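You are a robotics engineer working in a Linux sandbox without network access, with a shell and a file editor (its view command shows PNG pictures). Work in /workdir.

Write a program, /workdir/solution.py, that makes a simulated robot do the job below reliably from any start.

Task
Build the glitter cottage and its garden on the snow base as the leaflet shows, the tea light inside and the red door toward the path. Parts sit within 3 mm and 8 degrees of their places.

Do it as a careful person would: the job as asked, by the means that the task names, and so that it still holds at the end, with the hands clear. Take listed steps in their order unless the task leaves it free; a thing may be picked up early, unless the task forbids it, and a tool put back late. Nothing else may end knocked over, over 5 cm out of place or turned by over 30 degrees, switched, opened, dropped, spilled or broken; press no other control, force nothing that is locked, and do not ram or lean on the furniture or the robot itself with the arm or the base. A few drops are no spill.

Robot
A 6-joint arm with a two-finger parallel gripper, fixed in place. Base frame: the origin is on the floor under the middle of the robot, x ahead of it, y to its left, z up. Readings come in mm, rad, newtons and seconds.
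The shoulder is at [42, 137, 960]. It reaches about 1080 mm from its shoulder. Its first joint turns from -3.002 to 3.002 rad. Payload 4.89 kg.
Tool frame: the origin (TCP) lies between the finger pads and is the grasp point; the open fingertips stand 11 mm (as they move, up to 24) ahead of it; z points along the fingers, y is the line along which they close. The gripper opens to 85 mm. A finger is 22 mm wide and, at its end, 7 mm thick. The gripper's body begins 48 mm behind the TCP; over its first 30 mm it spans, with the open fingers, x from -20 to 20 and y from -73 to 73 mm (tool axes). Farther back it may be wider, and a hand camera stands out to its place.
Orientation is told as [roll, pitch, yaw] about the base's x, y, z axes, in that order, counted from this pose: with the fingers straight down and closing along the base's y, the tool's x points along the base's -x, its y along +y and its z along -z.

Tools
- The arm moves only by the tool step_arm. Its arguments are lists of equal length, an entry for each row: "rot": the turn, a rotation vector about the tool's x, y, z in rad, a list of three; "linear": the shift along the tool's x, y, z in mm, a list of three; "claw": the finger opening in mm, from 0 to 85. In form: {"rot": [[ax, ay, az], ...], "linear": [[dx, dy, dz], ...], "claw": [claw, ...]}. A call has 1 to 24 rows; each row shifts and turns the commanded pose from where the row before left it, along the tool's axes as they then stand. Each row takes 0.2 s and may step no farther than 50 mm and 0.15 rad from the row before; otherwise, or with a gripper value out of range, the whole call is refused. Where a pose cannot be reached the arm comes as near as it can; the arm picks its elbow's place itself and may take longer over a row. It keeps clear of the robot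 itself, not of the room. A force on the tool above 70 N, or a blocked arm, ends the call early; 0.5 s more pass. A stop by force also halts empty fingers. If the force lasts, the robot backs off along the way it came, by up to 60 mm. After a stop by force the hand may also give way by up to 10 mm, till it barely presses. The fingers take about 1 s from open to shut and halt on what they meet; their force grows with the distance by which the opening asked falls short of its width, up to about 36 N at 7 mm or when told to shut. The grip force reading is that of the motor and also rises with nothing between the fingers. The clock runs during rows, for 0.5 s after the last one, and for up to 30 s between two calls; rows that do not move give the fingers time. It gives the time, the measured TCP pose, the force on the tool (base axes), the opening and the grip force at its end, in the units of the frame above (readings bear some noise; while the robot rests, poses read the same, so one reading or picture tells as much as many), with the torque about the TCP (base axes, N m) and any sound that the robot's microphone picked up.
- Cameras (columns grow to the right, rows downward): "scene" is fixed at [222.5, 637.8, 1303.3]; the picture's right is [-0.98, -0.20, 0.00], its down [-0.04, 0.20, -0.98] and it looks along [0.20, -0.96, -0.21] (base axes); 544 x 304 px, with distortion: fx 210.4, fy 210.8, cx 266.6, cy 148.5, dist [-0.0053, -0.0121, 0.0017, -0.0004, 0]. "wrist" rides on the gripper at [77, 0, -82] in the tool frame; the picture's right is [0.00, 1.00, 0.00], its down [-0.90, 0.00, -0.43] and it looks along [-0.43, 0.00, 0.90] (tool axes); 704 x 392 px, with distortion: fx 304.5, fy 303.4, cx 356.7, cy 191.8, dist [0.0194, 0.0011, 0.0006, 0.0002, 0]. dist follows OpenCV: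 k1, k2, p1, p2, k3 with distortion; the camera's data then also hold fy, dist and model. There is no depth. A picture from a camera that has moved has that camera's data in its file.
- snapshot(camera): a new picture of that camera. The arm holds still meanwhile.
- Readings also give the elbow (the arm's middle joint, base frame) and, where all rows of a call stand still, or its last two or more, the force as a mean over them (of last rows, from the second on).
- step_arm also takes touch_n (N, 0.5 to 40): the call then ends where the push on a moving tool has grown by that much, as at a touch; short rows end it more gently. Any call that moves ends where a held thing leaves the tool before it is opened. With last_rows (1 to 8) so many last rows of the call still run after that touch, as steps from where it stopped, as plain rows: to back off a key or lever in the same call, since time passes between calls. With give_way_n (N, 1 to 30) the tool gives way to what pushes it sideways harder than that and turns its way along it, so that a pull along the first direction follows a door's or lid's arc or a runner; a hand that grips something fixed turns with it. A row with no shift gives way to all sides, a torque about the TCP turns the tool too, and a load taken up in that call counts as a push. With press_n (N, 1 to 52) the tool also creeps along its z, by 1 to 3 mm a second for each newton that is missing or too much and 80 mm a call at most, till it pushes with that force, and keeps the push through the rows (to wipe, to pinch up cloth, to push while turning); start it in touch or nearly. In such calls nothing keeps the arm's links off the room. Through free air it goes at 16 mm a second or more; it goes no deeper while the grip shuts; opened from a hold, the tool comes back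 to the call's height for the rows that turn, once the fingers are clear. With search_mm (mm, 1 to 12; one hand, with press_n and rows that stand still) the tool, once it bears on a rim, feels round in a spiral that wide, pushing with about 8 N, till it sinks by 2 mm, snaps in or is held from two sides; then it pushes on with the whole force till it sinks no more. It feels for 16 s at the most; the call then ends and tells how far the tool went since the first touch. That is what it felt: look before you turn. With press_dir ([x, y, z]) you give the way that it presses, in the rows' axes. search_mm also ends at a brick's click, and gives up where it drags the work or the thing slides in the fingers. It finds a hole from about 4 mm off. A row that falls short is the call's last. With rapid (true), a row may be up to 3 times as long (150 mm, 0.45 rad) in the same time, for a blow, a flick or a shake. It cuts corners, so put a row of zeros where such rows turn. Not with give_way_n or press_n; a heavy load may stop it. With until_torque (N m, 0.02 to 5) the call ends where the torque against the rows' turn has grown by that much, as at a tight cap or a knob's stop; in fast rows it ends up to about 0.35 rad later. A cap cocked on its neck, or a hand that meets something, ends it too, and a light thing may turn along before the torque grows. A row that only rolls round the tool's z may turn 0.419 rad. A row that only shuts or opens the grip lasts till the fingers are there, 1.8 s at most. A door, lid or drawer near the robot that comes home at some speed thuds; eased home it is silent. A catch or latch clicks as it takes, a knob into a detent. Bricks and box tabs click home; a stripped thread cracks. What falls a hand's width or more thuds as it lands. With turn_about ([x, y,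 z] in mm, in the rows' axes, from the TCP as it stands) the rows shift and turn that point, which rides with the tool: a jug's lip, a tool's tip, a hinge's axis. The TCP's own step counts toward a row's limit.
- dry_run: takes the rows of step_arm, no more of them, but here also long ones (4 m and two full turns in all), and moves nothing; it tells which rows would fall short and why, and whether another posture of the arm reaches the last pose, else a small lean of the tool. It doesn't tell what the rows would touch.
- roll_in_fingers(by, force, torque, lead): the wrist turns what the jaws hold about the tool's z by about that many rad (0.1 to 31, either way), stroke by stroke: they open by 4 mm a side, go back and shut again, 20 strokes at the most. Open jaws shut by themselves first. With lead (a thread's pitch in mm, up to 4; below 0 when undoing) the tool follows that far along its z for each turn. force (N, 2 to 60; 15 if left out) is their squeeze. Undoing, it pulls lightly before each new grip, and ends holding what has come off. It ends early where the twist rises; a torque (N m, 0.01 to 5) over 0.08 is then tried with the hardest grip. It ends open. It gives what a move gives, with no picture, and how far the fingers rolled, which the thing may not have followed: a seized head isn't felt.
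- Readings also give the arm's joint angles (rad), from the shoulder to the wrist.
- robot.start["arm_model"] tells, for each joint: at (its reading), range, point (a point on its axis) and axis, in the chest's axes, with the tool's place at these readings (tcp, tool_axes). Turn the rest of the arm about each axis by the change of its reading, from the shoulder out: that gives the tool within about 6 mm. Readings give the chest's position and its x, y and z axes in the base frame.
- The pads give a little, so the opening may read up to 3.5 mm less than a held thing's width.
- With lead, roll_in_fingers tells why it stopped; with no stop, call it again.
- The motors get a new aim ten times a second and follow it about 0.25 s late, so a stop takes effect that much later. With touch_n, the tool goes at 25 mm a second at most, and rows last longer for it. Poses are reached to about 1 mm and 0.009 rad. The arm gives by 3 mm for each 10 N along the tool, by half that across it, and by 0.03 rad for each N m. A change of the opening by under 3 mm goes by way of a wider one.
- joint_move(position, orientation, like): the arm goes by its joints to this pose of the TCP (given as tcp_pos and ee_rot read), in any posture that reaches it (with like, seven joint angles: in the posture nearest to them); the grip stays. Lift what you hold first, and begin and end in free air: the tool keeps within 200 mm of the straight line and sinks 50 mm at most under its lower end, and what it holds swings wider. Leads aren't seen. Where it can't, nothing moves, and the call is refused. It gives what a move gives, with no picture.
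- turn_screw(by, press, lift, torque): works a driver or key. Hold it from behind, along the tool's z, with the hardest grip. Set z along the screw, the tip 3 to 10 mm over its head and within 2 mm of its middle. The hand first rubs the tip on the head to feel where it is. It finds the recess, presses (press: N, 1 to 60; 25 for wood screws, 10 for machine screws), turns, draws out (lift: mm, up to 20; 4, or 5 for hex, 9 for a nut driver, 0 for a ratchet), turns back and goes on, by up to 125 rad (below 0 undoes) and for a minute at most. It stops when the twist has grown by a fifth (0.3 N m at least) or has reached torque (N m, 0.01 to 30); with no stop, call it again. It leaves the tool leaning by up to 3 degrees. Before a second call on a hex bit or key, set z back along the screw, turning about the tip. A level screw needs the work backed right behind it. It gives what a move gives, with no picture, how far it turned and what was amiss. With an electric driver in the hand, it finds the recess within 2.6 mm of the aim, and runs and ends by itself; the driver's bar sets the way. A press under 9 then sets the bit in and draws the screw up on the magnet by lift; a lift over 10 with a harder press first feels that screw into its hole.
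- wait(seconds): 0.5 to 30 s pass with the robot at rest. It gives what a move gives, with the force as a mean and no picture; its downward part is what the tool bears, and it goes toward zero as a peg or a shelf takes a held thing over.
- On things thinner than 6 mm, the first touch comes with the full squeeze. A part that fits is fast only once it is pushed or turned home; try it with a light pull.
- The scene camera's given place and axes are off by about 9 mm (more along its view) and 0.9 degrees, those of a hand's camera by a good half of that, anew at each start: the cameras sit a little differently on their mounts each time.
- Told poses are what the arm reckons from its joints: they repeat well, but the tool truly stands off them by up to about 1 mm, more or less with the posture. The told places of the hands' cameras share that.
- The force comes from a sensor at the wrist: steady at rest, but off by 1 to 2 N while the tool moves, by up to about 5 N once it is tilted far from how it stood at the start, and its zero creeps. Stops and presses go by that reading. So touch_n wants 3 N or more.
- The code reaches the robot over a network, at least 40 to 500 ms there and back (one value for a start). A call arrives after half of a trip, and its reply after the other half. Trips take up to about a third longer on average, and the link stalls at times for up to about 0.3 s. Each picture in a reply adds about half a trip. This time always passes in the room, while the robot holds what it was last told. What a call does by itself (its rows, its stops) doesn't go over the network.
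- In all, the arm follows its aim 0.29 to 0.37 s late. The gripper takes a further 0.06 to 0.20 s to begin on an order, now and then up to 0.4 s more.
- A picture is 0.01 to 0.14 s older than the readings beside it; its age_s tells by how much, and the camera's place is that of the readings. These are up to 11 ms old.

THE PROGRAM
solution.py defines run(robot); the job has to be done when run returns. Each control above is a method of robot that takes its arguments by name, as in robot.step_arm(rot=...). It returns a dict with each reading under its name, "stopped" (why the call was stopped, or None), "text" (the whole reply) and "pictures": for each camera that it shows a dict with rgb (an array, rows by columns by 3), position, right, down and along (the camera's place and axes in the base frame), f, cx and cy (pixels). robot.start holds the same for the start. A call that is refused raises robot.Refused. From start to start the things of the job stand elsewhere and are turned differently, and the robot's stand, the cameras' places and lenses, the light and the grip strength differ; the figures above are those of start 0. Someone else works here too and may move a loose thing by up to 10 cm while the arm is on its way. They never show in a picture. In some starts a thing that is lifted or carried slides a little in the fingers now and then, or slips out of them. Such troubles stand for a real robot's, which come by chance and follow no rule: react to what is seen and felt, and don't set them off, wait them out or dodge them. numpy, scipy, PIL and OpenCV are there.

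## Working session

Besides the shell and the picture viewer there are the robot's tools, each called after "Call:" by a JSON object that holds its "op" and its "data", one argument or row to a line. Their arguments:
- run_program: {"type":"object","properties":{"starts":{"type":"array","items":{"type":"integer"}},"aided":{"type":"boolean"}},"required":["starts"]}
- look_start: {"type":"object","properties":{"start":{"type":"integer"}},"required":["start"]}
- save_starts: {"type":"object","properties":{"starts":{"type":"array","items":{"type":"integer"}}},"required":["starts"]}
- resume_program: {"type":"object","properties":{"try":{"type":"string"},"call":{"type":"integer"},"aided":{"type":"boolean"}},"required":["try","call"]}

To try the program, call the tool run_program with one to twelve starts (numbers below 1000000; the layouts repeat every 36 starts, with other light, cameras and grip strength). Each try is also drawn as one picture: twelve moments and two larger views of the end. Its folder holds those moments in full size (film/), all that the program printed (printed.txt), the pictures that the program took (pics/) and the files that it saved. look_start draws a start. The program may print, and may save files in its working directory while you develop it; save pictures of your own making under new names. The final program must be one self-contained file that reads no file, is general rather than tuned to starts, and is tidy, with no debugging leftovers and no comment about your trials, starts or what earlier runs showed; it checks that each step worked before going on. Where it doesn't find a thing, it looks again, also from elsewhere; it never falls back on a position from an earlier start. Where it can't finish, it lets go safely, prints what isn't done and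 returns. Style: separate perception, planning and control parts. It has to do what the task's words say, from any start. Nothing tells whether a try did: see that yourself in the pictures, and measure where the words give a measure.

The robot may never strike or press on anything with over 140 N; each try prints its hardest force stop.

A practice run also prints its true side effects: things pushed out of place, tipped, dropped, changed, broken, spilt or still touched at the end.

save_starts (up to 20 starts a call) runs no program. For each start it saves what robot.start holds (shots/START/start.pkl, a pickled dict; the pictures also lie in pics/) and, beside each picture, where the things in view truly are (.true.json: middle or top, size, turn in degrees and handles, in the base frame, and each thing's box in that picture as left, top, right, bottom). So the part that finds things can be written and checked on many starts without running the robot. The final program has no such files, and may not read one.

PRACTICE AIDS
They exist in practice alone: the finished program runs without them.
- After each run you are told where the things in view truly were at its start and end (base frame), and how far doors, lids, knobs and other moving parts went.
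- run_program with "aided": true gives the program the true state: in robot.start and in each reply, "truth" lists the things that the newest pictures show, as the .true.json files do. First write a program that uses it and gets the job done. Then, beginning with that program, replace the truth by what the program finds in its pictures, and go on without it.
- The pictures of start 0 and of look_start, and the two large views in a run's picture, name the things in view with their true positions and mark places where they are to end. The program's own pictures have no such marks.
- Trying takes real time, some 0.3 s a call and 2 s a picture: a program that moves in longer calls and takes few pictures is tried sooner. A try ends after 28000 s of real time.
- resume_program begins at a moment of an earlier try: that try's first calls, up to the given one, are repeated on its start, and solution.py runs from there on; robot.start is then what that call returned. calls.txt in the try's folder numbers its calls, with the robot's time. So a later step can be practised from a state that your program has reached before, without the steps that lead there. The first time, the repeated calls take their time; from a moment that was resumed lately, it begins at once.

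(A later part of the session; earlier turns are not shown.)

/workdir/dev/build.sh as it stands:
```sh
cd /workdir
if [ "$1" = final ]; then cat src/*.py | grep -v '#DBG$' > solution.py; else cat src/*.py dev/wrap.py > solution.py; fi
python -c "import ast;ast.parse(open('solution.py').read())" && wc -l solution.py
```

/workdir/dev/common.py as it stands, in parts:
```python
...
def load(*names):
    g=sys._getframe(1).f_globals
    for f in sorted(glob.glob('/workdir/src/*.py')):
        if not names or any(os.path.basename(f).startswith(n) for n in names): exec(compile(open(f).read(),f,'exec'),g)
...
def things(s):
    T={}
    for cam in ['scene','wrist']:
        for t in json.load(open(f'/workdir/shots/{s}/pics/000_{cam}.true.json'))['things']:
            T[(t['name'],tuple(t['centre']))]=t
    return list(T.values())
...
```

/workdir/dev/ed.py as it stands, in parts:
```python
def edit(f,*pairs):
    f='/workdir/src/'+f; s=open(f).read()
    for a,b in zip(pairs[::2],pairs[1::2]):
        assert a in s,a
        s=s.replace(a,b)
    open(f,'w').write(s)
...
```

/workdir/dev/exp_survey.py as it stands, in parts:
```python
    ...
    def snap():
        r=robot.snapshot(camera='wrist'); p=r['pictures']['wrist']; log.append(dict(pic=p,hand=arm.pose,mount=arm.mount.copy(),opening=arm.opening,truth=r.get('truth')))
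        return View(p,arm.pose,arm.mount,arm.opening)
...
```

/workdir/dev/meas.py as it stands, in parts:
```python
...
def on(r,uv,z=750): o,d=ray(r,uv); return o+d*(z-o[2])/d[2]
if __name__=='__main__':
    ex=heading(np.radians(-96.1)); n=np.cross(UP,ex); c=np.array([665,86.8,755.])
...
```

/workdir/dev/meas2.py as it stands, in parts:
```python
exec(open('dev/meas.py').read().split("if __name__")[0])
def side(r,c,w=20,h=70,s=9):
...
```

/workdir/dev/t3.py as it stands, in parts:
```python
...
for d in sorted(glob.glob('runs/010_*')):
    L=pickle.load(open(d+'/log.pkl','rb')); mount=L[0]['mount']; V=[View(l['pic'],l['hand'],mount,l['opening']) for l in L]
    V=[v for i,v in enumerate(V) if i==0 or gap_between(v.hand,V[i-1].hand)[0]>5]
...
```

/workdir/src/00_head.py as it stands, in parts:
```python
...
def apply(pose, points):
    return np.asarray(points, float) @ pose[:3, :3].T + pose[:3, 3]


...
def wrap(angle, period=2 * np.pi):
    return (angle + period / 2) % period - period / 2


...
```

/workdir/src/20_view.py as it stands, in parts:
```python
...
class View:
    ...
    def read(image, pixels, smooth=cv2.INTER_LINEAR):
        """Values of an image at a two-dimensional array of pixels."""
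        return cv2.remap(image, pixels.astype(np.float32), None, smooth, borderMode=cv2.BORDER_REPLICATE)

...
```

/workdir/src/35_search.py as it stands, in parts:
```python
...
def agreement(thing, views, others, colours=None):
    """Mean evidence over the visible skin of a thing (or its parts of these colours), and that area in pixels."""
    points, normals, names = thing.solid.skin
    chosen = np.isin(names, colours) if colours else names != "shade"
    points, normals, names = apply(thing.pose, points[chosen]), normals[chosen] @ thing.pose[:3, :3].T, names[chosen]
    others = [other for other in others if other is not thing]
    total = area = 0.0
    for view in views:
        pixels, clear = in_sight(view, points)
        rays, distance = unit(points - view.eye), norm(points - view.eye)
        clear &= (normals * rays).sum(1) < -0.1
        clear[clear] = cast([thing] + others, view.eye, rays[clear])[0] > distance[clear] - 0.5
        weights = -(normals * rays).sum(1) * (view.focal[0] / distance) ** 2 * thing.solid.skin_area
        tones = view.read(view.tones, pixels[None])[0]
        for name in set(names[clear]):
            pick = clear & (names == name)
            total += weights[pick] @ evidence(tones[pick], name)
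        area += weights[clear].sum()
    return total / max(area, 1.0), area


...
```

```bash
cd /workdir && cat src/50_kin.py src/55_plan.py
```

```text
# =============================================================================
# Planning
# =============================================================================

class Kinematics:
    """Closed-form kinematics of the six-joint arm, elbow up, from the robot's own model."""

    def __init__(self, start):
        model = start["arm_model"]
        points = np.array(model["point"]) + start["chest position"]
        lateral = heading(model["at"][0] + np.pi / 2)
        flat = points - np.outer((points - points[0]) @ lateral, lateral)
        self.origin = points[0]
        self.upper_arm = norm(flat[3] - flat[1])
        self.forearm = norm(flat[4] - flat[3])
        self.wrist_link = norm(flat[6] - flat[5] - np.array(model["axis"][6]) * (
            (flat[6] - flat[5]) @ model["axis"][6]))
        self.tool_length = (np.array(model["tcp"]) - model["point"][5]) @ model["axis"][6]
        self.side_offset = (points[5] - points[0]) @ lateral
        self.limits = np.array(model["range"])[[0, 1, 3, 4, 5, 6]]

    def solve(self, poses):
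        """For a stack of tool poses: joint angles, spare reach, and points along the arm."""
        poses = np.asarray(poses).reshape(-1, 4, 4)
        tool_x, tool_z = poses[:, :3, 0], poses[:, :3, 2]
        centre = poses[:, :3, 3] - self.tool_length * tool_z - self.origin
        radius = np.maximum(norm(centre[:, :2]), self.side_offset + 1)
        pan = np.arctan2(centre[:, 1], centre[:, 0]) - np.arcsin(self.side_offset / radius)
        radial = np.stack([np.cos(pan), np.sin(pan), 0 * pan], 1)
        lateral = np.cross(UP, radial)
        link = unit(np.cross(tool_z, lateral))
        wrist = centre - self.wrist_link * link - self.side_offset * lateral
        out, up = (wrist * radial).sum(1), wrist[:, 2]
        span = np.hypot(out, up)
        a, b = self.upper_arm, self.forearm
        bend = np.arccos(np.clip((span ** 2 - a * a - b * b) / (2 * a * b), -1, 1))
        lift = np.arctan2(out, up) - np.arctan2(b * np.sin(bend), a + b * np.cos(bend))
        pitch = lift + bend + np.arctan2(link[:, 2], (link * radial).sum(1))
        swing = np.arccos(np.clip((tool_z * lateral).sum(1), -1, 1))
        roll = np.arctan2((tool_x * np.cross(link, tool_z)).sum(1), -(tool_x * link).sum(1))
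        joints = np.stack([pan, lift, bend, pitch, swing, roll], 1)
        elbow = a * (np.sin(lift)[:, None] * radial + np.cos(lift)[:, None] * UP)
        links = dict(elbow=elbow + self.origin, wrist=wrist + self.origin, centre=centre + self.origin,
                     lateral=lateral, link=link)
        return joints, a + b - span, links

    def rotation(self, joints):
        pan, lift, bend, pitch, swing, roll = joints
        return (turn(UP * pan) @ turn([0, lift + bend - pitch, 0]) @ turn([np.pi / 2 - swing, 0, 0])
                @ FINGERS_DOWN @ turn(UP * roll))

    def reachable(self, poses, spare=6.0):
        joints, reach, _ = self.solve(poses)
        inside = (joints > self.limits[:, 0] + 0.06) & (joints < self.limits[:, 1] - 0.06)
        return inside.all(1) & (reach > spare)

    def sweep(self, a, b, step=40.0):
        """Poses from just after a up to b that turn the wrist the way its joints allow."""
        (first, last), _, links = self.solve([a, b])
        count = max(norm(b[:3, 3] - a[:3, 3]) / step, norm(np.diff(links["centre"], axis=0))[0] / step,
                    abs(last - first)[3:].sum() / 0.12, gap_between(a, b)[1] / 0.12, 1)
        poses = []
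        for share in np.linspace(0, 1, int(np.ceil(count)) + 1)[1:-1]:
            rotation = self.rotation(first + share * (last - first))
            position = links["centre"].T @ [1 - share, share] + self.tool_length * rotation[:, 2]
            position[2] = a[2, 3] + share * (b[2, 3] - a[2, 3])
            poses.append(frame(position, rotation))
        return poses + [b]



@dataclass
class Transfer:
    """How a part gets to a pose: the hand's pose in the part's frame, and what it costs."""
    part: Part
    grip: np.ndarray
    goal: np.ndarray
    cost: float


class Planner:
    """Chooses grips, viewpoints and ways that the arm can reach and that keep clear of everything."""

    AMPLE = 25.0

    def __init__(self, kinematics, scene):
        self.kinematics, self.scene = kinematics, scene

    def arm_spheres(self, poses):
        """Centres of spheres of 50 mm radius that cover the wrist and the forearm."""
        links = self.kinematics.solve(poses)[2]
        centre, wrist, elbow, tool = links["centre"], links["wrist"], links["elbow"], poses[:, :3, 2]
        corner = centre - self.kinematics.wrist_link * links["link"]
        return np.stack([centre + 60 * tool, centre, centre - 25 * tool, (centre + corner) / 2, corner,
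                         corner - 25 * links["link"], (corner + wrist) / 2, wrist, wrist - 25 * links["lateral"]]
                        + [wrist + share * (elbow - wrist) for share in (0.15, 0.3, 0.5, 0.75, 1)], 1)

    def wall_room(self, points):
        """Distance from the walls, which stand at the table's back and at its end away from the rack."""
        table, rack = self.scene.table, self.scene.rack
        local = apply(inverse(table.pose), points)
        side = 1 if rack.pose is None else np.sign(apply(inverse(table.pose), rack.pose[:3, 3])[1])
        return np.minimum(table.half[0] - local[..., 0], table.half[1] + side * local[..., 1]) - 4

    def room(self, poses, bodies, obstacles):
        """For each pose of the hand, how near the arm and the bodies on it (solid, pose in hand) come to anything."""
        poses = np.asarray(poses).reshape(-1, 4, 4)
        spheres = self.arm_spheres(poses)
        room = np.minimum(self.AMPLE, self.wall_room(spheres).min(1) - 50)
        for thing in obstacles:
            near = norm(spheres - thing.centre) < thing.solid.radius + 50 + self.AMPLE
            if near.any():
                np.minimum.at(room, near.nonzero()[0], thing.solid.distance(apply(inverse(thing.pose), spheres[near])) - 50)
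        for solid, place in bodies:
            placed = poses @ place
            corners = solid.corners @ placed[:, :3, :3].transpose(0, 2, 1) + placed[:, None, :3, 3]
            room = np.minimum(room, self.wall_room(corners).min(1))
            room = np.minimum(room, 3 * (corners[..., 2].min(1) - self.scene.table.height))
            low, high = corners.min(1) - self.AMPLE, corners.max(1) + self.AMPLE
            for thing in obstacles:
                probes = apply(thing.pose, thing.solid.probes)
                near = (low < probes.max(0)).all(1) & (high > probes.min(0)).all(1) & (room > 0)
                for index in near.nonzero()[0]:
                    inside = probes[((probes > low[index]) & (probes < high[index])).all(1)]
                    room[index] = min(room[index],
                                      solid.distance(apply(inverse(placed[index]), inside)).min(initial=self.AMPLE),
                                      thing.solid.distance(apply(inverse(thing.pose), corners[index])).min())
        return room

    def bodies(self, opening, held=None):
        """The hand, and the held part as (part, its pose in the hand)."""
        return [(hand_shape(round(opening)), np.eye(4))] + ([(held[0].solid, held[1])] if held else [])

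    def passable(self, poses, bodies, obstacles, margin):
        if not self.kinematics.reachable(poses, 3).all():
            return False
        turning = abs(np.diff(self.kinematics.solve(poses)[0], axis=0))
        return turning.max(initial=0) < 1 and self.room(poses, bodies, obstacles).min() > margin

    def exits(self, pose, bodies, obstacles):
        """Yields ways from a pose up to where the hand passes over all the parts."""
        lowest = min(apply(pose @ place, solid.corners)[:, 2].min() for solid, place in bodies)
        tops = [apply(part.pose, part.solid.corners)[:, 2].max() for part in obstacles if isinstance(part, Part)]
        needed = max(0.0, max(tops, default=self.scene.table.height + 105) + 22 - lowest)
        margin = min(8, self.room(pose, bodies, obstacles)[0] - 2)
        inward = unit((self.kinematics.origin - pose[:3, 3]) * [1, 1, 0])
        middle = unit((self.scene.table.point(-1.3, 0) - pose[:3, 3]) * [1, 1, 0])
        pulls = [0 * UP] + [way * length for length in (30, 70, 130, 220) for way in (inward, middle)]
        for extra, pull in itertools.product((0, 70), pulls):
            for share in (0.7, 0.35, 0.0) if pull.any() and needed else (0.0,):
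                bend, end = raised(pose, share * needed), shifted(pose, UP * (needed + extra) + pull)
                way = [pose] + (line_of_poses(pose, bend, 20) if share else []) + line_of_poses(bend, end, 20)
                if self.passable(way, bodies, obstacles, margin):
                    yield way
                    break

    def route(self, start, goal, opening, held=None):
        """Poses that lead from start to goal over the top of everything."""
        bodies, obstacles = self.bodies(opening, held), self.scene.things(*([held[0]] if held else []))
        outs, ins = (self.exits(pose, bodies, obstacles) for pose in (start, goal))
        ways_out, ways_in = [], []
        for _ in range(14):
            ways_out += itertools.islice(outs, 1)
            ways_in += itertools.islice(ins, 1)
            pairs = [(out, back) for out in ways_out[-1:] for back in ways_in] + [
                (out, back) for out in ways_out[:-1] for back in ways_in[-1:]]
            for out, back in pairs:
                crossing = self.kinematics.sweep(out[-1], back[-1])
                margin = min(15, self.room([out[-1], back[-1]], bodies, obstacles).min() - 1)
                if self.passable(crossing, bodies, obstacles, margin):
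                    return out[1:] + out[-1:] + crossing + back[::-1]
        raise Trouble("no clear way for the arm")

    def viewpoints(self, target, distances, tilts, mount, opening=WIDE_OPEN, held=None, headroom=0.0):
        """Reachable, clear poses of the hand from which the camera looks at a target."""
        poses = []
        for distance, tilt, azimuth, roll in itertools.product(distances, tilts, turns(12), turns(8)):
            sight = heading(azimuth + self.scene.table.yaw) * np.sin(tilt) - UP * np.cos(tilt)
            rotation = turn(sight * roll) @ hand_rotation(azimuth + self.scene.table.yaw, tilt - CAMERA_SLANT)
            if rotation[2, 2] < -0.62:
                poses.append(frame(target - sight * distance - rotation @ mount[:3, 3], rotation))
        poses = np.array(poses)
        poses = poses[self.comfortable(poses, 15)]
        bodies = self.bodies(opening, held)
        lowest = np.min([(poses @ place)[:, 2, :3] @ solid.corners.T + (poses @ place)[:, 2, 3:]
                         for solid, place in bodies[:1]], axis=(0, 2))
        poses = poses[lowest > self.scene.table.height + headroom]
        return poses[self.room(poses, bodies, self.scene.things(*([held[0]] if held else []))) >= self.AMPLE]

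    def overlook(self, eye, target, mount):
        """The hand's pose with the camera at eye, or as near to it as the arm gets, looking at the target."""
        for _ in range(30):
            sight = target - eye
            yaw = self.scene.table.yaw + np.clip(wrap(np.arctan2(sight[1], sight[0]) - self.scene.table.yaw), -0.6, 0.6)
            rotation = hand_rotation(yaw, np.arctan2(sight @ heading(yaw), -sight[2]) - CAMERA_SLANT)
            pose = frame(eye - rotation @ mount[:3, 3], rotation)
            if self.comfortable(pose, 15)[0]:
                break
            eye = eye + 15 * unit((self.kinematics.origin - eye) * [1, 1, 0.3])
        return pose

    def comfortable(self, poses, spare=5.0):
        """Whether poses are reached with something to spare in every joint."""
        joints = self.kinematics.solve(poses)[0]
        return self.kinematics.reachable(poses, spare) & (abs(joints[:, 5]) < 2.85) & (abs(joints[:, 4] - np.pi / 2) < 1.1)

    def strain(self, hands, rises, opening, obstacles):
        """For poses of the hand, and the lifts above them: a cost for tight reach and room; inf where it fails."""
        hands = np.asarray(hands)
        cost = np.zeros(len(hands))
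        for rise in rises:
            poses = hands + frame(UP * rise) - np.eye(4)
            cost[~self.comfortable(poses)] = np.inf
            live = np.isfinite(cost)
            if live.any():
                room = self.room(poses[live], self.bodies(opening), obstacles)
                spare = self.kinematics.solve(poses[live])[1]
                cost[live] = np.maximum(cost[live], np.where(
                    room > 2.5, 8 / np.maximum(room, 1) + 3 / spare, np.inf))
        return cost

    def transfers(self, part, goals, pitches, depth, ignore=()):
        """For each pitch, the cheapest way to take the part from where it is to one of the goals, if any."""
        kind, obstacles = part.kind, self.scene.things(part, *ignore)
        yaws = turns(kind.sides or 24)
        if kind is SNOWMAN:
            yaws = yaws[abs(np.cos(yaws)) < 0.9]
        for pitch in pitches:
            grips = np.array([kind.grip(yaw, pitch) for yaw in yaws])
            picking = self.strain(part.pose @ grips, (0, 20, kind.overhead), kind.ajar, obstacles)
            if not np.isfinite(picking).any():
                continue
            hands = np.array([goal @ grips for goal in goals])
            placing = self.strain(hands.reshape(-1, 4, 4), (0, depth + 30), kind.ajar - 4, obstacles).reshape(len(goals), -1)
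            rolls = self.kinematics.solve(part.pose @ grips)[0][:, 5]
            place_rolls = self.kinematics.solve(hands)[0][:, 5].reshape(len(goals), -1)
            if kind.alike:
                costs = picking + placing + 0.03 * abs(place_rolls - rolls)
                goal, grip = np.unravel_index(costs.argmin(), costs.shape)
                best = Transfer(part, grips[grip], goals[goal], costs.min())
            else:
                costs = picking + placing[..., None] + 0.03 * abs(place_rolls[..., None] - rolls)
                goal, end, grip = np.unravel_index(costs.argmin(), costs.shape)
                best = Transfer(part, grips[grip], goals[goal] @ upright(0, 0, 0, yaws[end] - yaws[grip]), costs.min())
            if np.isfinite(best.cost):
                best.cost += 1.5 * abs(pitch) + 2 * max(0, -pitch)
                yield best

    def seating(self, part, seat):
        """The cheapest way to take a part straight to its seat, or None."""
        goals = [self.scene.base.pose @ seat.pose @ upright(0, 0, 0, yaw) for yaw in turns(part.kind.alike or 1)]
        pitches = (0, 8, 16) if part.kind is TEA_LIGHT else (0, 10, -10, 20, 30)
        if part.kind.flat:
            pitches += (-20, -30, 40, -40)
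        ignore = [self.scene.base] if part.kind is TEA_LIGHT else []
        return min(self.transfers(part, goals, np.radians(pitches), seat.depth, ignore),
                   key=lambda transfer: transfer.cost, default=None)
```

```bash
cd /workdir && cat src/70_arm.py src/75_cell.py src/80_job.py dev/wrap.py dev/ed.py dev/common.py
```

```text
# =============================================================================
# Control
# =============================================================================

class Arm:
    """Moves the arm through lists of poses, and takes pictures."""

    def __init__(self, robot):
        self.robot = robot
        self.reply = robot.start
        self.aim = self.pose
        self.claw = WIDE_OPEN
        self.view = None
        self.mount = inverse(self.pose) @ told_camera(robot.start["pictures"]["wrist"])

    @property
    def pose(self):
        return told_pose(self.reply)

    @property
    def opening(self):
        return self.reply["opening"]

    @property
    def force(self):
        return np.array(self.reply.get("mean force", self.reply["contact_force"]))

    def follow(self, poses, rest=1, **options):
        """Goes through the poses and rests. Tells why it was stopped, or None."""
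        poses = list(poses) + [poses[-1] if len(poses) else self.aim] * rest
        for first in range(0, len(poses), 24):
            batch = poses[first:first + 24]
            rows = np.array([as_six(inverse(a) @ b) for a, b in zip([self.aim] + batch, batch)])
            self.reply = self.robot.step_arm(rot=rows[:, 3:].tolist(), linear=rows[:, :3].tolist(),
                                             claw=[self.claw] * len(batch), **options)
            distance, angle = gap_between(batch[-1], self.pose)
            astray = distance > 10 or angle > 0.06
            self.aim = self.pose if self.reply["stopped"] or astray else batch[-1]
            if self.reply["stopped"] or astray:
                return self.reply["stopped"] or "the arm fell short"
        return None

    def shift(self, shift, step=20.0, **options):
        return self.follow(line_of_poses(self.aim, shifted(self.aim, shift), step), **options)

    def correct(self, goal, step=20.0, **options):
        """Goes straight to a goal, allowing for how far the arm now stands off its aim."""
        aim = frame(self.aim[:3, 3] + goal[:3, 3] - self.pose[:3, 3], goal[:3, :3] @ self.pose[:3, :3].T @ self.aim[:3, :3])
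        return self.follow(line_of_poses(self.aim, aim, step), **options)

    def settle(self, point, goal, tolerance):
        """Brings a point of the tool over a goal, more finely than the arm's smallest step.

        A correction of less than a millimetre is ignored by the arm, but after a small detour along
        one axis it lands anew on that axis. tolerance is a matrix that maps errors (x, y) to a size of 1.
        """
        bias = np.zeros((2, 2))
        for attempt in range(24):
            error = (apply(self.pose, point) - goal)[:2]
            if norm(tolerance @ error) < 1 + attempt / 20:
                break
            radial = unit(self.pose[:2, 3])
            axes = np.array([radial, [-radial[1], radial[0]]])
            parts = axes @ error
            axis = np.argmax(norm(axes @ tolerance.T) * abs(parts))
            bias[axis] += 1
            way = np.r_[axes[axis], 0]
            end = shifted(self.aim, -way * parts[axis] / (1 if abs(parts[axis]) > 0.8 else 1 + bias[axis, 0] / 2))
            detour = shifted(end, way * (3 + 0.37 * (attempt % 5)))
            self.follow([detour, detour, end], rest=1)
        note("   settled", attempt, error)  #DBG

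    def grip(self, claw):
        self.claw = float(np.clip(claw, 0, WIDE_OPEN))
        self.follow([], rest=3)

    def picture(self):
        picture = self.robot.snapshot(camera="wrist")["pictures"]["wrist"]
        self.view = View(picture, self.pose, self.mount, self.opening, self.view)
        return self.view


class Cell:
    """The arm, the scene, and the part in the hand: moves and looks that keep the three in step."""

    def __init__(self, robot):
        self.start = robot.start
        self.arm = Arm(robot)
        self.scene = Scene()
        self.planner = Planner(Kinematics(robot.start), self.scene)
        self.held = None
        self.in_hand = None

    @property
    def load(self):
        return (self.held, self.in_hand) if self.held else None

    def go(self, poses):
        self.arm.aim = self.arm.pose
        stop = self.arm.follow(poses)
        if stop:
            raise Trouble(stop)

    def travel(self, goal):
        self.go(self.planner.route(self.arm.pose, goal, max(self.arm.claw, self.arm.opening) if not self.held
                                   else self.held.kind.width, self.load))

    def look(self):
        if self.held:
            self.held.pose = self.arm.pose @ self.in_hand
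        return self.arm.picture()

    def find_table(self):
        """Rises, and looks from higher up till the table, the base and the leaflet are found."""
        arm, scene, kinematics = self.arm, self.scene, self.planner.kinematics
        pictures = self.start["pictures"]
        glimpses = [View(pictures["wrist"], arm.pose, arm.mount, arm.opening), View(pictures["scene"])]
        ground = green_ground(glimpses, USUAL_TABLE_HEIGHT)
        bearing = np.arctan2(*np.median(ground, axis=0)[::-1]) if len(ground) else 0.0
        wrist = np.r_[arm.pose[:2, 3], kinematics.origin[2] + 520]
        views = []
        for yaw in (bearing, bearing + 0.7, bearing - 0.7):
            rotation = hand_rotation(yaw, 0.25)
            self.go(kinematics.sweep(arm.pose, frame(wrist + kinematics.tool_length * rotation[:, 2], rotation)))
            views.append(self.look())
            if len(green_ground(views, USUAL_TABLE_HEIGHT)) > 6000:
                break
        else:
            raise Trouble("the table is not in sight")
        for side in (0.15, -0.15, 0.4, -0.4):
            scene.table = table = Table.around(green_ground(views, USUAL_TABLE_HEIGHT), USUAL_TABLE_HEIGHT)
            pose = self.planner.overlook(table.point(-1.15, side, 560), table.point(0.15, side), arm.mount)
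            self.go(kinematics.sweep(arm.pose, pose))
            views.append(self.look())
            for rise in (0, -30, 30, -60, 60) if side != 0.15 else ():
                height = USUAL_TABLE_HEIGHT + rise
                scene.table = Table.around(green_ground(views, height), height)
                search = Search(views[-2:], scene.table)
                if scene.find_base(search, 12):
                    search.explain([scene.base])
                    if scene.find_leaflet(search):
                        return views
        raise Trouble("the snow base and the leaflet are not in sight")

    def calibrate(self, far_views):
        """Looks at the base from several sides to learn how the camera sits on the hand."""
        scene = self.scene
        poses = self.planner.viewpoints(scene.base.pose[:3, 3], (210, 270), (0.15, 0.5, 0.8), self.arm.mount, headroom=125)
        if len(poses) < 5:
            raise Trouble("no room to look at the snow base")
        distances = norm((poses @ self.arm.mount)[:, :3, 3] - scene.base.pose[:3, 3])
        chosen, novelty = [], np.full(len(poses), 1.0)
        for _ in range(5):
            chosen.append(poses[np.argmax(novelty / distances ** 2)])
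            novelty = np.minimum(novelty if len(chosen) > 1 else np.inf, norm(norm(poses[:, :3, :3] - chosen[-1][:3, :3])))
        views = []
        for index in np.argsort(self.planner.kinematics.solve(chosen)[0][:, 5]):
            self.travel(chosen[index])
            views.append(self.look())
        support = calibrate(scene.base, views, [])
        note("calibrated", support, self.arm.mount[:3, 3], scene.base.pose[:3, 3])  #DBG
        height = scene.base.pose[2, 3] - BASE_HEIGHT
        scene.table = Table.around(green_ground(far_views, height), height)
        return support > 0.8

    def survey(self, variant=0):
        """Looks over the whole table and finds everything on it; each variant looks from elsewhere."""
        table, views = self.scene.table, []
        drift = (0.0, 0.3, -0.25)[variant % 3]
        for eye, target in (((-1.1, 0.55, 420), (-0.1, 0.5)), ((-0.6, 0.05, 440), (0.05, 0.0)),
                            ((-1.0, -0.35, 400), (-0.1, -0.5)), ((-0.4, -0.45, 380), (0.25, -0.6))):
            eye = table.point(eye[0] + drift, eye[1] * (1 - abs(drift)), eye[2] + 100 * abs(drift))
            self.travel(self.planner.overlook(eye, table.point(*target), self.arm.mount))
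            views.append(self.look())
        return self.scene.find_all(views, self.held)


class Builder:
    """Takes the parts to their seats."""

    def __init__(self, cell):
        self.cell, self.arm, self.scene, self.planner = cell, cell.arm, cell.scene, cell.planner

    def refit(self, part, views, reach=5):
        result = self.scene.fit_at(part, part.pose, views, part.spread, reach)
        note("  refit", part.name, off(part.pose, result.pose), result.support, result.amount)  #DBG
        if result.support < 0.45:
            raise Trouble(f"the {part.name} is not where it was")
        part.pose = result.pose

    def find_nose(self, snowman):
        cell, views = self.cell, []
        poses = self.planner.viewpoints(snowman.centre, (150, 200), (0.6, 0.85), self.arm.mount, headroom=80)
        sights = (poses @ self.arm.mount)[:, :2, 2] if len(poses) else []
        novelty = np.ones(len(poses))
        for _ in range(min(3, len(poses))):
            best = np.argmax(novelty - 0.2 * abs(poses[:, 2, 1]) - norm(poses[:, :3, 3] - snowman.centre) / 400)
            novelty = np.minimum(novelty, norm(unit(sights) - unit(sights[best])) / 2)
            cell.travel(poses[best])
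            views.append(cell.look())
            self.refit(snowman, views)
            if self.scene.find_nose(snowman, views) > 0.8:
                return

    def measure_held(self, view, spread, reach):
        cell = self.cell
        part = cell.held
        pivot = frame(apply(part.pose, UP * part.kind.hold), view.hand[:3, :3])
        result = fit(part, [view], self.scene.things(), spread, reach, pivot)
        note("  held", off(pivot, result.pose @ inverse(part.pose) @ pivot), result.support, result.amount)  #DBG
        part.pose = result.pose
        cell.in_hand = inverse(view.hand) @ result.pose
        return result.support

    def pick(self, transfer):
        cell, arm, part = self.cell, self.arm, transfer.part
        kind = part.kind
        arm.claw = kind.ajar
        cell.travel(raised(part.pose @ transfer.grip, kind.overhead))
        views = [cell.look()]
        self.scene.gone(views[0])
        self.refit(part, views)
        hand = part.pose @ transfer.grip
        arm.correct(raised(hand, kind.overhead))
        hold = apply(inverse(transfer.grip), UP * kind.hold)
        arm.settle(hold, apply(hand, hold), np.array([unit(hand[:2, 0]) / 1.2, hand[:2, 1] / 0.4]))
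        stop = arm.shift(UP * (hand[2, 3] - arm.pose[2, 3]), 8, touch_n=6)
        if stop:
            raise Trouble(stop)
        views.append(cell.look())
        self.refit(part, views, 2)
        arm.grip(kind.width - 9)
        note("  gripped", arm.opening, arm.reply["finger_force"], arm.force, off(hand, arm.pose))  #DBG
        in_hand = inverse(arm.pose) @ part.pose
        held_at = apply(in_hand, UP * kind.hold)
        if kind.sides:
            axis = in_hand[:3, np.argmax(abs(in_hand[1, :2]))]
            twist = np.cross(axis * np.sign(axis[1]), [0, 1, 0])
        else:
            twist = -in_hand[1, 2] * np.cross(in_hand[:3, 2], [0, 1, 0])
        cell.in_hand = frame(held_at * [1, 0, 1], turn(twist)) @ frame(-held_at) @ in_hand
        cell.held, part.holder = part, None
        self.measure_held(cell.look(), (0.4, 0.5, 0.2, 0.008, 0.005, 0.008 if kind.sides else 0.001), 2)
        arm.shift(UP * 22, 5)
        note("  lifted", arm.opening, arm.force)  #DBG
        self.check_held(cell.look())

    def check_held(self, view):
        return self.measure_held(view, (0.2, 0.3, 0.15, 0.005, 0.004, 0.005 if self.cell.held.kind.sides else 0.001), 1.5)

    def check_base(self, view, reach):
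        base = self.scene.base
        result = self.scene.fit_at(base, base.pose, [view], (2, 2, 0.5, 0.002, 0.002, 0.02), reach)
        note("  base", off(base.pose, result.pose), result.support, result.amount)  #DBG
        if result.support < 0.6:
            raise Trouble("the base is not where it was")
        self.scene.move(base, result.pose)

    def place(self, seat, goal):
        cell, arm, base = self.cell, self.arm, self.scene.base
        part, kind = cell.held, seat.kind

        def hand_at(rise):
            return raised(base.pose @ goal, rise) @ inverse(cell.in_hand)

        cell.travel(hand_at(seat.depth + 30))
        view = cell.look()
        self.check_base(view, 5)
        self.check_held(view)
        arm.correct(hand_at(seat.depth + 3), 10)
        for attempt in range(4):
            view = cell.look()
            self.check_base(view, 2)
            self.check_held(view)
            target = base.pose @ goal
            tolerance = np.array([target[:2, 0] / 0.3, target[:2, 1] / 0.1]) if kind.flat else np.eye(2) / (
                0.5 if kind is ROOF else 0.18)
            if gap_between(hand_at(seat.depth + 3), arm.pose)[1] > 0.012:
                arm.correct(hand_at(seat.depth + 3), 10)
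            arm.settle(cell.in_hand[:3, 3], target[:3, 3], tolerance)
            view = cell.look()
            self.check_base(view, 1)
            self.check_held(view)
            note("  hover", off(base.pose @ goal, part.pose))  #DBG
            arm.follow([], rest=2)
            rest = arm.force

            def height():
                return (arm.pose @ cell.in_hand - base.pose @ goal)[2, 3]

            arm.shift(UP * (seat.depth - 2.5 - height()), 1, rest=3)
            note("  entry", height(), arm.force - rest, arm.reply["torque"])  #DBG
            if (arm.force - rest)[2] < 2.5 or not seat.depth:
                break
            view = cell.look()
            self.check_base(view, 2)
            self.check_held(view)
            note("  jam", off(base.pose @ goal, part.pose))  #DBG
            arm.shift(UP * 5.5, 2)
        else:
            raise Trouble("jam")
        if seat.depth:
            tips = apply(inverse(cell.in_hand), fingers_shape(round(kind.width)).corners)[:, 2].min()
            stop = arm.shift(UP * (max(-1.5, -goal[2, 3] + 0.6 - tips) - height()), 1.2, touch_n=6, rest=3)
            note("  down", height(), stop, arm.force - rest, tips)  #DBG
        arm.grip(kind.ajar - 4)
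        part.pose, part.holder, part.seat, cell.held = base.pose @ goal, base, seat, None
        arm.shift(UP * (seat.depth + 30), 8)
        view = cell.look()
        self.check_base(view, 3)
        result = self.scene.fit_at(part, part.pose, [view], (0.5, 0.5, 3, 0.03, 0.03, 0.02 if kind.sides else 0.001), 4)
        note("  seated", off(part.pose, result.pose), result.support, result.amount)  #DBG
        part.pose = result.pose

    def build(self):
        for seat in LEAFLET_ORDER:
            note("==", seat.kind.name, self.arm.reply["clock"])  #DBG
            parts = [part for part in self.scene.parts if part.kind is seat.kind and not part.seat and part.pose is not None]
            if seat.kind is SNOWMAN:
                self.find_nose(parts[0])
            transfers = [transfer for transfer in (self.planner.seating(part, seat) for part in parts) if transfer]
            if not transfers:
                print("no way", seat.kind.name)
                continue
            transfer = min(transfers, key=lambda transfer: transfer.cost)
            note("  plan", transfer.cost, np.degrees(np.arccos(-transfer.grip[2, 2])))  #DBG
            goal = inverse(self.scene.base.pose) @ transfer.goal
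            self.pick(transfer)
            self.place(seat, goal)


def run(robot):
    cell = Cell(robot)
    cell.calibrate(cell.find_table())
    cell.survey()
    Builder(cell).build()
    cell.survey()


import pickle as _pk, time as _time, traceback as _tb
np.set_printoptions(precision=2, suppress=True, linewidth=200)
_LOG = []; _NOTES = []
def note(*a):
    _NOTES.append(f"[{len(_LOG)}] " + " ".join("%.2f" % x if isinstance(x, (float, np.floating)) else str(x) for x in a))
    if _ECHO: print(_NOTES[-1])
_ECHO = False
def off(a, b):
    s = as_six(inverse(a) @ b)
    return "(%.2f %.2f %.2f | %.0f %.0f %.0f)" % (*s[:3], *(1000 * s[3:]))
def _strip(r):
    r = dict(r); r["pictures"] = {k: {a: b for a, b in p.items() if a != "rgb"} for k, p in (r.get("pictures") or {}).items()}
    return r
class _Rec:
    def __init__(s, r): s._r = r; s.start = r.start; s.Refused = r.Refused
    def __getattr__(s, n):
        def f(**k):
            r = getattr(s._r, n)(**k); _LOG.append((n, k, _strip(r)))
            if r.get("stopped") or r.get("sound"): note("   !!", r.get("stopped"), r.get("sound"))
            return r
        return f
_run = run
def run(robot):
    try: _run(_Rec(robot))
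    except BaseException:
        note(_tb.format_exc()); print(_tb.format_exc()[-700:])
    finally:
        _pk.dump((_strip(robot.start), _LOG), open("log.pkl", "wb")); open("notes.txt", "w").write("\n".join(_NOTES) + "\n")
        print("cpu", round(_time.process_time()))
def edit(f,*pairs):
    f='/workdir/src/'+f; s=open(f).read()
    for a,b in zip(pairs[::2],pairs[1::2]):
        assert a in s,a
        s=s.replace(a,b)
    open(f,'w').write(s)
def between(f,a,b,new):
    f='/workdir/src/'+f; s=open(f).read(); i=s.index(a); j=s.index(b,i) if b else len(s)
    open(f,'w').write(s[:i]+new+s[j:])
import pickle,sys,glob,json,time,os
def load(*names):
    g=sys._getframe(1).f_globals
    for f in sorted(glob.glob('/workdir/src/*.py')):
        if not names or any(os.path.basename(f).startswith(n) for n in names): exec(compile(open(f).read(),f,'exec'),g)
import numpy as np,cv2
np.set_printoptions(precision=2,suppress=True,linewidth=170)
def sheet(ims,n=3):
    ims=list(ims)
    while len(ims)%n: ims=ims+[ims[0]*0]
    return np.vstack([np.hstack(ims[i:i+n]) for i in range(0,len(ims),n)])
def things(s):
    T={}
    for cam in ['scene','wrist']:
        for t in json.load(open(f'/workdir/shots/{s}/pics/000_{cam}.true.json'))['things']:
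            T[(t['name'],tuple(t['centre']))]=t
    return list(T.values())
def truth_things(g,T):
    """list of (name, solid, pose) from truth"""
    out=[]
    for t in T:
        n=t['name']; x,y,z=t['centre']; yaw=np.radians(t['yaw']); f=t['foot_top_z'][0]
        S=g.setdefault('_S',{}) 
        if not S: S.update({'snow base':g['base_shape'](),'door gable':g['gable_shape'](g['block']((-11,11),(-3.5,-1.4),(10,50),'red',False)),'window gable':g['gable_shape'](g['window'](11,40)),'side wall':g['wall_shape'](),'picket fence':g['fence_shape'](),'snowy roof':g['roof_shape'](),'battery tea light':g['light_shape'](),'green brush tree':g['tree_shape']('fir'),'cream brush tree':g['tree_shape']('straw'),'toy snowman':g['snowman_shape'](),'toy lantern post':g['lantern_shape'](),'slotted drying rack':g['rack_shape']()})
        if n in S: out.append((n,S[n],g['upright'](x,y,764 if n=='snow base' else f,yaw)))
    return out
def render(g,v,TT,step=2):
    ys,xs=np.mgrid[0:v.size[1]:step,0:v.size[0]:step]; r=v.rays(np.c_[xs.ravel(),ys.ravel()].astype(float))
    d=np.full(len(r),np.inf); lab=np.full(len(r),'',dtype='U24')
    for n,s,p in TT:
        ip=g['inverse'](p); dd,k=s.cast(g['apply'](ip,v.eye),r@p[:3,:3]); m=dd<d; d[m]=dd[m]; lab[m]=np.char.add(s.colours[k[m]],'/'+n.split()[-1])
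    return lab.reshape(xs.shape),d.reshape(xs.shape)
def tthings(g,T):
    out=[g['Thing'](n,s,p) for n,s,p in truth_things(g,T)]
    for t in T:
        if 'leaflet' in t['name']:
            y=np.radians(t['yaw']+90); out.append(g['Thing']('leaflet',g['leaflet_shape'](),g['upright'](*(np.array(t['centre'])-96.5*g['heading'](y))[:2],750,y)))
    return out
def overlay(g,v,items,k=2,crop=None,reach=1.0,size=None):
    """items: list of (thing, others)"""
    im=np.clip((v.light*v.gain*.17)**(1/2.2)*255,0,255).astype('u1')[:,:,::-1]; im=cv2.resize(im,None,fx=k,fy=k,interpolation=cv2.INTER_CUBIC)
    for t,o in items:
        e=g['trace'](v,t,[x for x in o if x is not t],reach); m=e.misfit(t.pose); p=v.project(g['apply'](t.pose,e.points))
        for q,f,r in zip(p,e.found,m):
            c=(0,0,255) if not f else (0,255,0) if abs(r)<.5 else (0,255,255)
            cv2.circle(im,tuple(np.round(((q+.5)*k-.5)*4).astype(int)),max(2,k),c,-1,cv2.LINE_AA,2)
    if crop is not None:
        c=((v.project(crop)+.5)*k).astype(int); w,h=size or (352,352); im=cv2.copyMakeBorder(im,h,h,w,w,0); c=np.clip(c,-w//2+1,v.size*k+w//2-1); im=im[c[1]+h//2:c[1]+h//2+h,c[0]+w//2:c[0]+w//2+w]
    return im
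```

View /workdir/start0/pics/000_wrist.png

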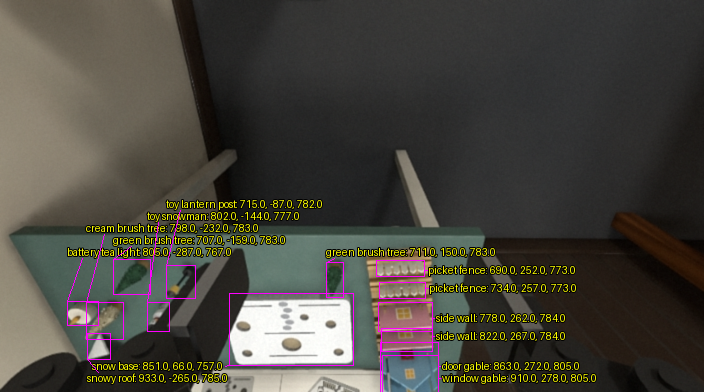

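```bash
cd /workdir && python - <<'E'
import sys; sys.path.insert(0,'dev')
from ed import *
edit('35_search.py','''    points, normals, names = apply(thing.pose, points[chosen])''','''    if not chosen.any():
        return 0.0, 0.0
    points, normals, names = apply(thing.pose, points[chosen])''')
E
sh dev/build.sh; ls runs; ls runs/011_start3 runs/011_start3/pics; cat runs/011_start3/notes.txt | head -30
```

```text
1710 solution.py
002_start1
004_start3
005_start3
006_start3
007_start3
008_start3
009_start3
010_start1
010_start16
010_start33
010_start9
011_start3
runs/011_start3:
calls.txt
film
film.png
log.pkl
notes.txt
pics
printed.txt
solution.py

runs/011_start3/pics:
000_scene.json
000_scene.png
000_wrist.json
000_wrist.png
002_wrist.json
002_wrist.png
005_wrist.json
005_wrist.png
007_wrist.json
007_wrist.png
010_wrist.json
010_wrist.png
012_wrist.json
012_wrist.png
016_wrist.json
016_wrist.png
020_wrist.json
020_wrist.png
024_wrist.json
024_wrist.png
028_wrist.json
028_wrist.png
031_wrist.json
031_wrist.png
033_wrist.json
033_wrist.png
036_wrist.json
036_wrist.png
[6] base [np.float64(1.0), np.float64(0.47)] [ 717.98 -149.7   770.89]
[6] leaflet [ 823.47 -164.34  750.99] (np.float64(0.6822791074200913), np.float64(55815.13222186305))
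[18] calibrated 0.99 [ 78.7    1.73 -76.96] [ 713.57 -150.93  763.8 ]
[27] base [np.float64(0.89), np.float64(0.4)] [ 712.79 -150.57  763.28]
[27] leaflet [ 811.55 -159.33  753.85] (np.float64(0.6819418099589003), np.float64(105315.31240571148))
[27] rack [np.float64(0.33), np.float64(0.43), np.float64(0.52), np.float64(0.45), np.float64(0.56)]
[27] Traceback (most recent call last):
  File "solution.py", line 1703, in run
    try: _run(_Rec(robot))
         ~~~~^^^^^^^^^^^^^
  File "solution.py", line 1675, in run
    cell.survey()
    ~~~~~~~~~~~^^
  File "solution.py", line 1515, in survey
    return self.scene.find_all(views, self.held)
           ~~~~~~~~~~~~~~~~~~~^^^^^^^^^^^^^^^^^^
  File "solution.py", line 1044, in find_all
    self.find_plates(views)
    ~~~~~~~~~~~~~~~~^^^^^^^
  File "solution.py", line 1012, in find_plates
    + 4 * np.prod(agreement(part.at(pose), views, self.things(), ["red", "pane"]))
                  ~~~~~~~~~^^^^^^^^^^^^^^^^^^^^^^^^^^^^^^^^^^^^^^^^^^^^^^^^^^^^^^
  File "solution.py", line 813, in agreement
    tones = view.read(view.tones, pixels[None])[0]
            ~~~~~~~~~^^^^^^^^^^^^^^^^^^^^^^^^^^
  File "solution.py", line 545, in read
    return cv2.remap(image, pixels.astype(np.float32), None, smooth, borderMode=cv2.BORDER_REPLICATE)
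           ~~~~~~~~~^^^^^^^^^^^^^^^^^^^^^^^^^^^^^^^^^^^^^^^^^^^^^^^^^^^^^^^^^^^^^^^^^^^^^^^^^^^^^^^^^
cv2.error: OpenCV(4.12.0) /io/opencv/modules/imgproc/src/imgwarp.cpp:1703: error: (-215:Assertion failed) !_map1.empty() in function 'remap'
```

```bash
cd /workdir && cat runs/011_start3/calls.txt | head -12 && cat > dev/replay.py <<'E'
"""python dev/replay.py RUN [stop]  -- replays a logged run with the present src. As a module: play(run, stop) -> globals with CELL"""
import sys,pickle,glob,os,numpy as np,cv2
sys.path.insert(0,'/workdir/dev')
class End(BaseException): pass
class Replay:
    class Refused(Exception): pass
    def __init__(s,run,stop=None,log=None):
        s.dir=glob.glob('/workdir/runs/'+run+'*')[0]; s.start,s.log=pickle.load(open(s.dir+'/log.pkl','rb')); s.i=0; s.stop=stop or len(s.log)
        s.files=sorted(glob.glob(s.dir+'/pics/*_wrist.png'))[1:]; s.snap=[i for i,c in enumerate(s.log) if c[0]=='snapshot']
        for c,p in s.start['pictures'].items(): p['rgb']=cv2.imread(f'{s.dir}/pics/000_{c}.png')[:,:,::-1]
    def picture(s,i):
        p=dict(s.log[i][2]['pictures']['wrist']); p['rgb']=cv2.imread(s.files[s.snap.index(i)])[:,:,::-1]; return p
    def __getattr__(s,n):
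        def f(**k):
            if s.i>=s.stop: raise End
            m,kk,r=s.log[s.i]
            if m!=n: print('diverged at',s.i,m,n); raise End
            r=dict(r)
            if n=='snapshot': r['pictures']={'wrist':s.picture(s.i)}
            s.i+=1; return r
        return f
def play(run,stop=None,echo=True,hook=None):
    g={'__name__':'sol'}; sys.modules['sol']=type(sys)('sol'); g=sys.modules['sol'].__dict__
    for f in sorted(glob.glob('/workdir/src/*.py'))+['/workdir/dev/wrap.py']: exec(compile(open(f).read(),f,'exec'),g)
    g['_ECHO']=echo; R=Replay(run,stop); init=g['Cell'].__init__
    def new(s,r): g['CELL']=s; init(s,r)
    g['Cell'].__init__=new; g['R']=R; g['VIEWS']={}
    pic=g['Arm'].picture
    def newpic(s):
        v=pic(s); g['VIEWS'][R.i]=v; return v
    g['Arm'].picture=newpic
    if hook: hook(g)
    try: g['_run'](g['_Rec'](R))
    except End: pass
    return g
if __name__=='__main__': play(sys.argv[1],int(sys.argv[2]) if len(sys.argv)>2 else None)
E
python - <<'E'
import sys; sys.path.insert(0,'dev')
from replay import *
from common import *
g=play('011')
for t in things(3): print(t['name'],t['centre'],t['yaw'])
for t in g['CELL'].scene.things(): print(t.name,t.centre,np.degrees(g['yaw_of'](t.pose)))
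E
```

```text
1 2.5 s step_arm
2 2.7 s snapshot
3 5.6 s step_arm
4 5.7 s snapshot
5 7.6 s step_arm
6 7.8 s snapshot
7 15.0 s step_arm
8 15.2 s snapshot
9 19.9 s step_arm
10 20.1 s snapshot
11 25.6 s step_arm
12 25.8 s snapshot
[6] base [np.float64(1.0), np.float64(0.47)] [ 717.98 -149.7   770.89]
[6] leaflet [ 823.47 -164.34  750.99] (np.float64(0.6822791074200913), np.float64(55815.13222186305))
[18] calibrated 0.99 [ 78.7    1.73 -76.96] [ 713.57 -150.93  763.8 ]
[27] base [np.float64(0.89), np.float64(0.4)] [ 712.79 -150.57  763.28]
[27] leaflet [ 811.55 -159.33  753.85] (np.float64(0.6819418099589003), np.float64(105315.31240571148))
[27] rack [np.float64(0.33), np.float64(0.43), np.float64(0.52), np.float64(0.45), np.float64(0.56)]
[27] groove -110 fence [-153. -382. -305. -133.  212.] 0.64
[27] groove -66 fence [ -59. -414. -241.  -96.  193.] 0.82
[27] groove -22 side wall [ -91. -440. -307.  851.] 0.72
[27] groove 22 side wall [-146. -481. -428. 1043.] 0.76
[27] groove 66 door gable [ 785. 1466.  888.] 0.80
[27] groove 110 window gable [1593.] 0.82
[27]   loose roof [ 665.82 -349.91] 0.79 0.69 17504.05
[27]   loose tea light [ 566.78 -302.4 ] 0.80 0.62 1496.90
[27]   loose snowman [ 553.06 -105.9 ] 0.66 0.42 1128.48
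[27]   loose snowman [ 898.85 -544.74] 0.04 -0.25 1096.04
[27]   loose snowman [ 693.39 -545.05] 0.03 -0.31 1219.98
[27]   loose snowman [ 880.09 -544.05] 0.04 -0.26 1129.08
[27]   loose cream tree [ 714.81 -470.91] 0.72 0.64 1254.63
[27]   loose cream tree [ 708.4  -458.87] 0.33 0.15 1266.05
[27]   loose cream tree [ 884.91 -546.29] 0.09 0.18 1031.33
[27]   loose cream tree [ 823.18 -544.02] 0.06 0.14 1101.26
[27]   loose green tree [ 795.86 -448.17] 0.81 0.52 1237.42
[27]   loose green tree [ 763.41 -297.63] 0.79 0.50 1319.62
[27]   loose lantern [ 541.03 -419.55] 0.78 0.28 478.94
[27] == tea light 61.40
[27]   plan 0.66 0.00
snow base [714.0, -151.0, 757.0] -88.0
door gable [728.0, 80.0, 805.0] -96.0
window gable [776.0, 76.0, 805.0] -96.0
side wall [644.0, 89.0, 784.0] -96.0
picket fence [555.0, 98.0, 773.0] -96.0
side wall [687.0, 84.0, 784.0] -96.0
picket fence [599.0, 93.0, 773.0] -96.0
snowy roof [666.0, -350.0, 785.0] -76.0
battery tea light [565.0, -302.0, 767.0] -44.0
green brush tree [794.0, -449.0, 783.0] -148.0
green brush tree [763.0, -298.0, 783.0] -90.0
cream brush tree [714.0, -471.0, 783.0] -83.0
toy snowman [554.0, -106.0, 777.0] -173.0
toy lantern post [539.0, -420.0, 782.0] -93.0
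slotted drying rack [665.0, 87.0, 758.0] -96.0
cottage leaflet [909.0, -160.0, 883.0] -90.0
snow base [ 712.81 -150.55  756.29] -88.13747066282205
rack [663.47  86.95 757.53] -95.21478718877157
leaflet [ 899.12 -159.54  892.42] 0.35181095084315533
tea light [ 566.77 -302.4   767.14] -1.895990635491342e-05
window gable [773.78  76.56 804.57] -95.83822096100552
door gable [726.56  80.76 804.84] -96.46536588830945
side wall [686.17  84.7  784.35] -95.49857655630075
side wall [642.43  88.47 784.67] -95.68561413569238
roof [ 665.89 -349.9   784.29] 104.5788105929211
green tree [ 795.87 -448.18  782.14] 5.541312437788461e-05
green tree [ 763.42 -297.63  782.49] -0.00010672385558966649
cream tree [ 714.8 -470.9  782.3] 0.0007112393871422226
lantern [ 540.98 -419.55  782.36] -0.00019546965703175751
snowman [ 553.06 -107.01  776.35] 2.0749978276344766e-05
fence [597.62  93.03 773.56] -95.4432263767383
fence [553.6   96.98 773.68] -95.35387165361846
```

Call:
{"op": "run_program", "data": {
  "starts": [3],
  "aided": true
}}

```text
start 3: the program ran to its end; ended at 449 s after 241 calls; force stops 0; side effects: none; picture: runs/012_start3/film.png
truly, at the start (base frame, mm): snow base middle [714.0, -151.0, 757.0], turned -88.0 degrees; door gable middle [728.0, 80.0, 805.0], turned -96.0 degrees; window gable middle [776.0, 76.0, 805.0], turned -96.0 degrees; side wall middle [644.0, 89.0, 784.0], turned -96.0 degrees; picket fence middle [555.0, 98.0, 773.0], turned -96.0 degrees; side wall middle [687.0, 84.0, 784.0], turned -96.0 degrees; picket fence middle [599.0, 93.0, 773.0], turned -96.0 degrees; snowy roof middle [666.0, -350.0, 785.0], turned -76.0 degrees; battery tea light middle [565.0, -302.0, 767.0], turned -44.0 degrees; green brush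 tree middle [794.0, -449.0, 783.0], turned -148.0 degrees; green brush tree middle [763.0, -298.0, 783.0], turned -90.0 degrees; cream brush tree middle [714.0, -471.0, 783.0], turned -83.0 degrees; toy snowman middle [554.0, -106.0, 777.0], turned -173.0 degrees; toy lantern post middle [539.0, -420.0, 782.0], turned -93.0 degrees; slotted drying rack middle [665.0, 87.0, 758.0], turned -96.0 degrees; cottage leaflet middle [909.0, -160.0, 883.0], turned -90.0 degrees
truly, at the end (base frame, mm): snow base middle [714.0, -151.0, 757.0], turned -88.0 degrees; door gable middle [711.0, -151.0, 804.0], turned -88.0 degrees; window gable middle [772.0, -149.0, 804.0], turned -88.0 degrees; side wall middle [743.0, -185.0, 793.0], turned -178.0 degrees; picket fence middle [553.0, 98.0, 773.0], turned -96.0 degrees; side wall middle [741.0, -115.0, 793.0], turned -179.0 degrees; picket fence middle [597.0, 94.0, 773.0], turned -96.0 degrees; snowy roof middle [742.0, -150.0, 847.0], turned -88.0 degrees; green brush tree middle [794.0, -449.0, 783.0], turned -148.0 degrees; green brush tree middle [761.0, -65.0, 790.0], turned -89.0 degrees; cream brush tree middle [714.0, -471.0, 783.0], turned -83.0 degrees; toy snowman middle [554.0, -106.0, 777.0], turned -173.0 degrees; toy lantern post middle [672.0, -123.0, 789.0], turned -61.0 degrees; cottage leaflet middle [909.0, -160.0, 883.0], turned -90.0 degrees
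no way green tree
no way cream tree
no way snowman
no way fence
no way fence
cpu 27
```

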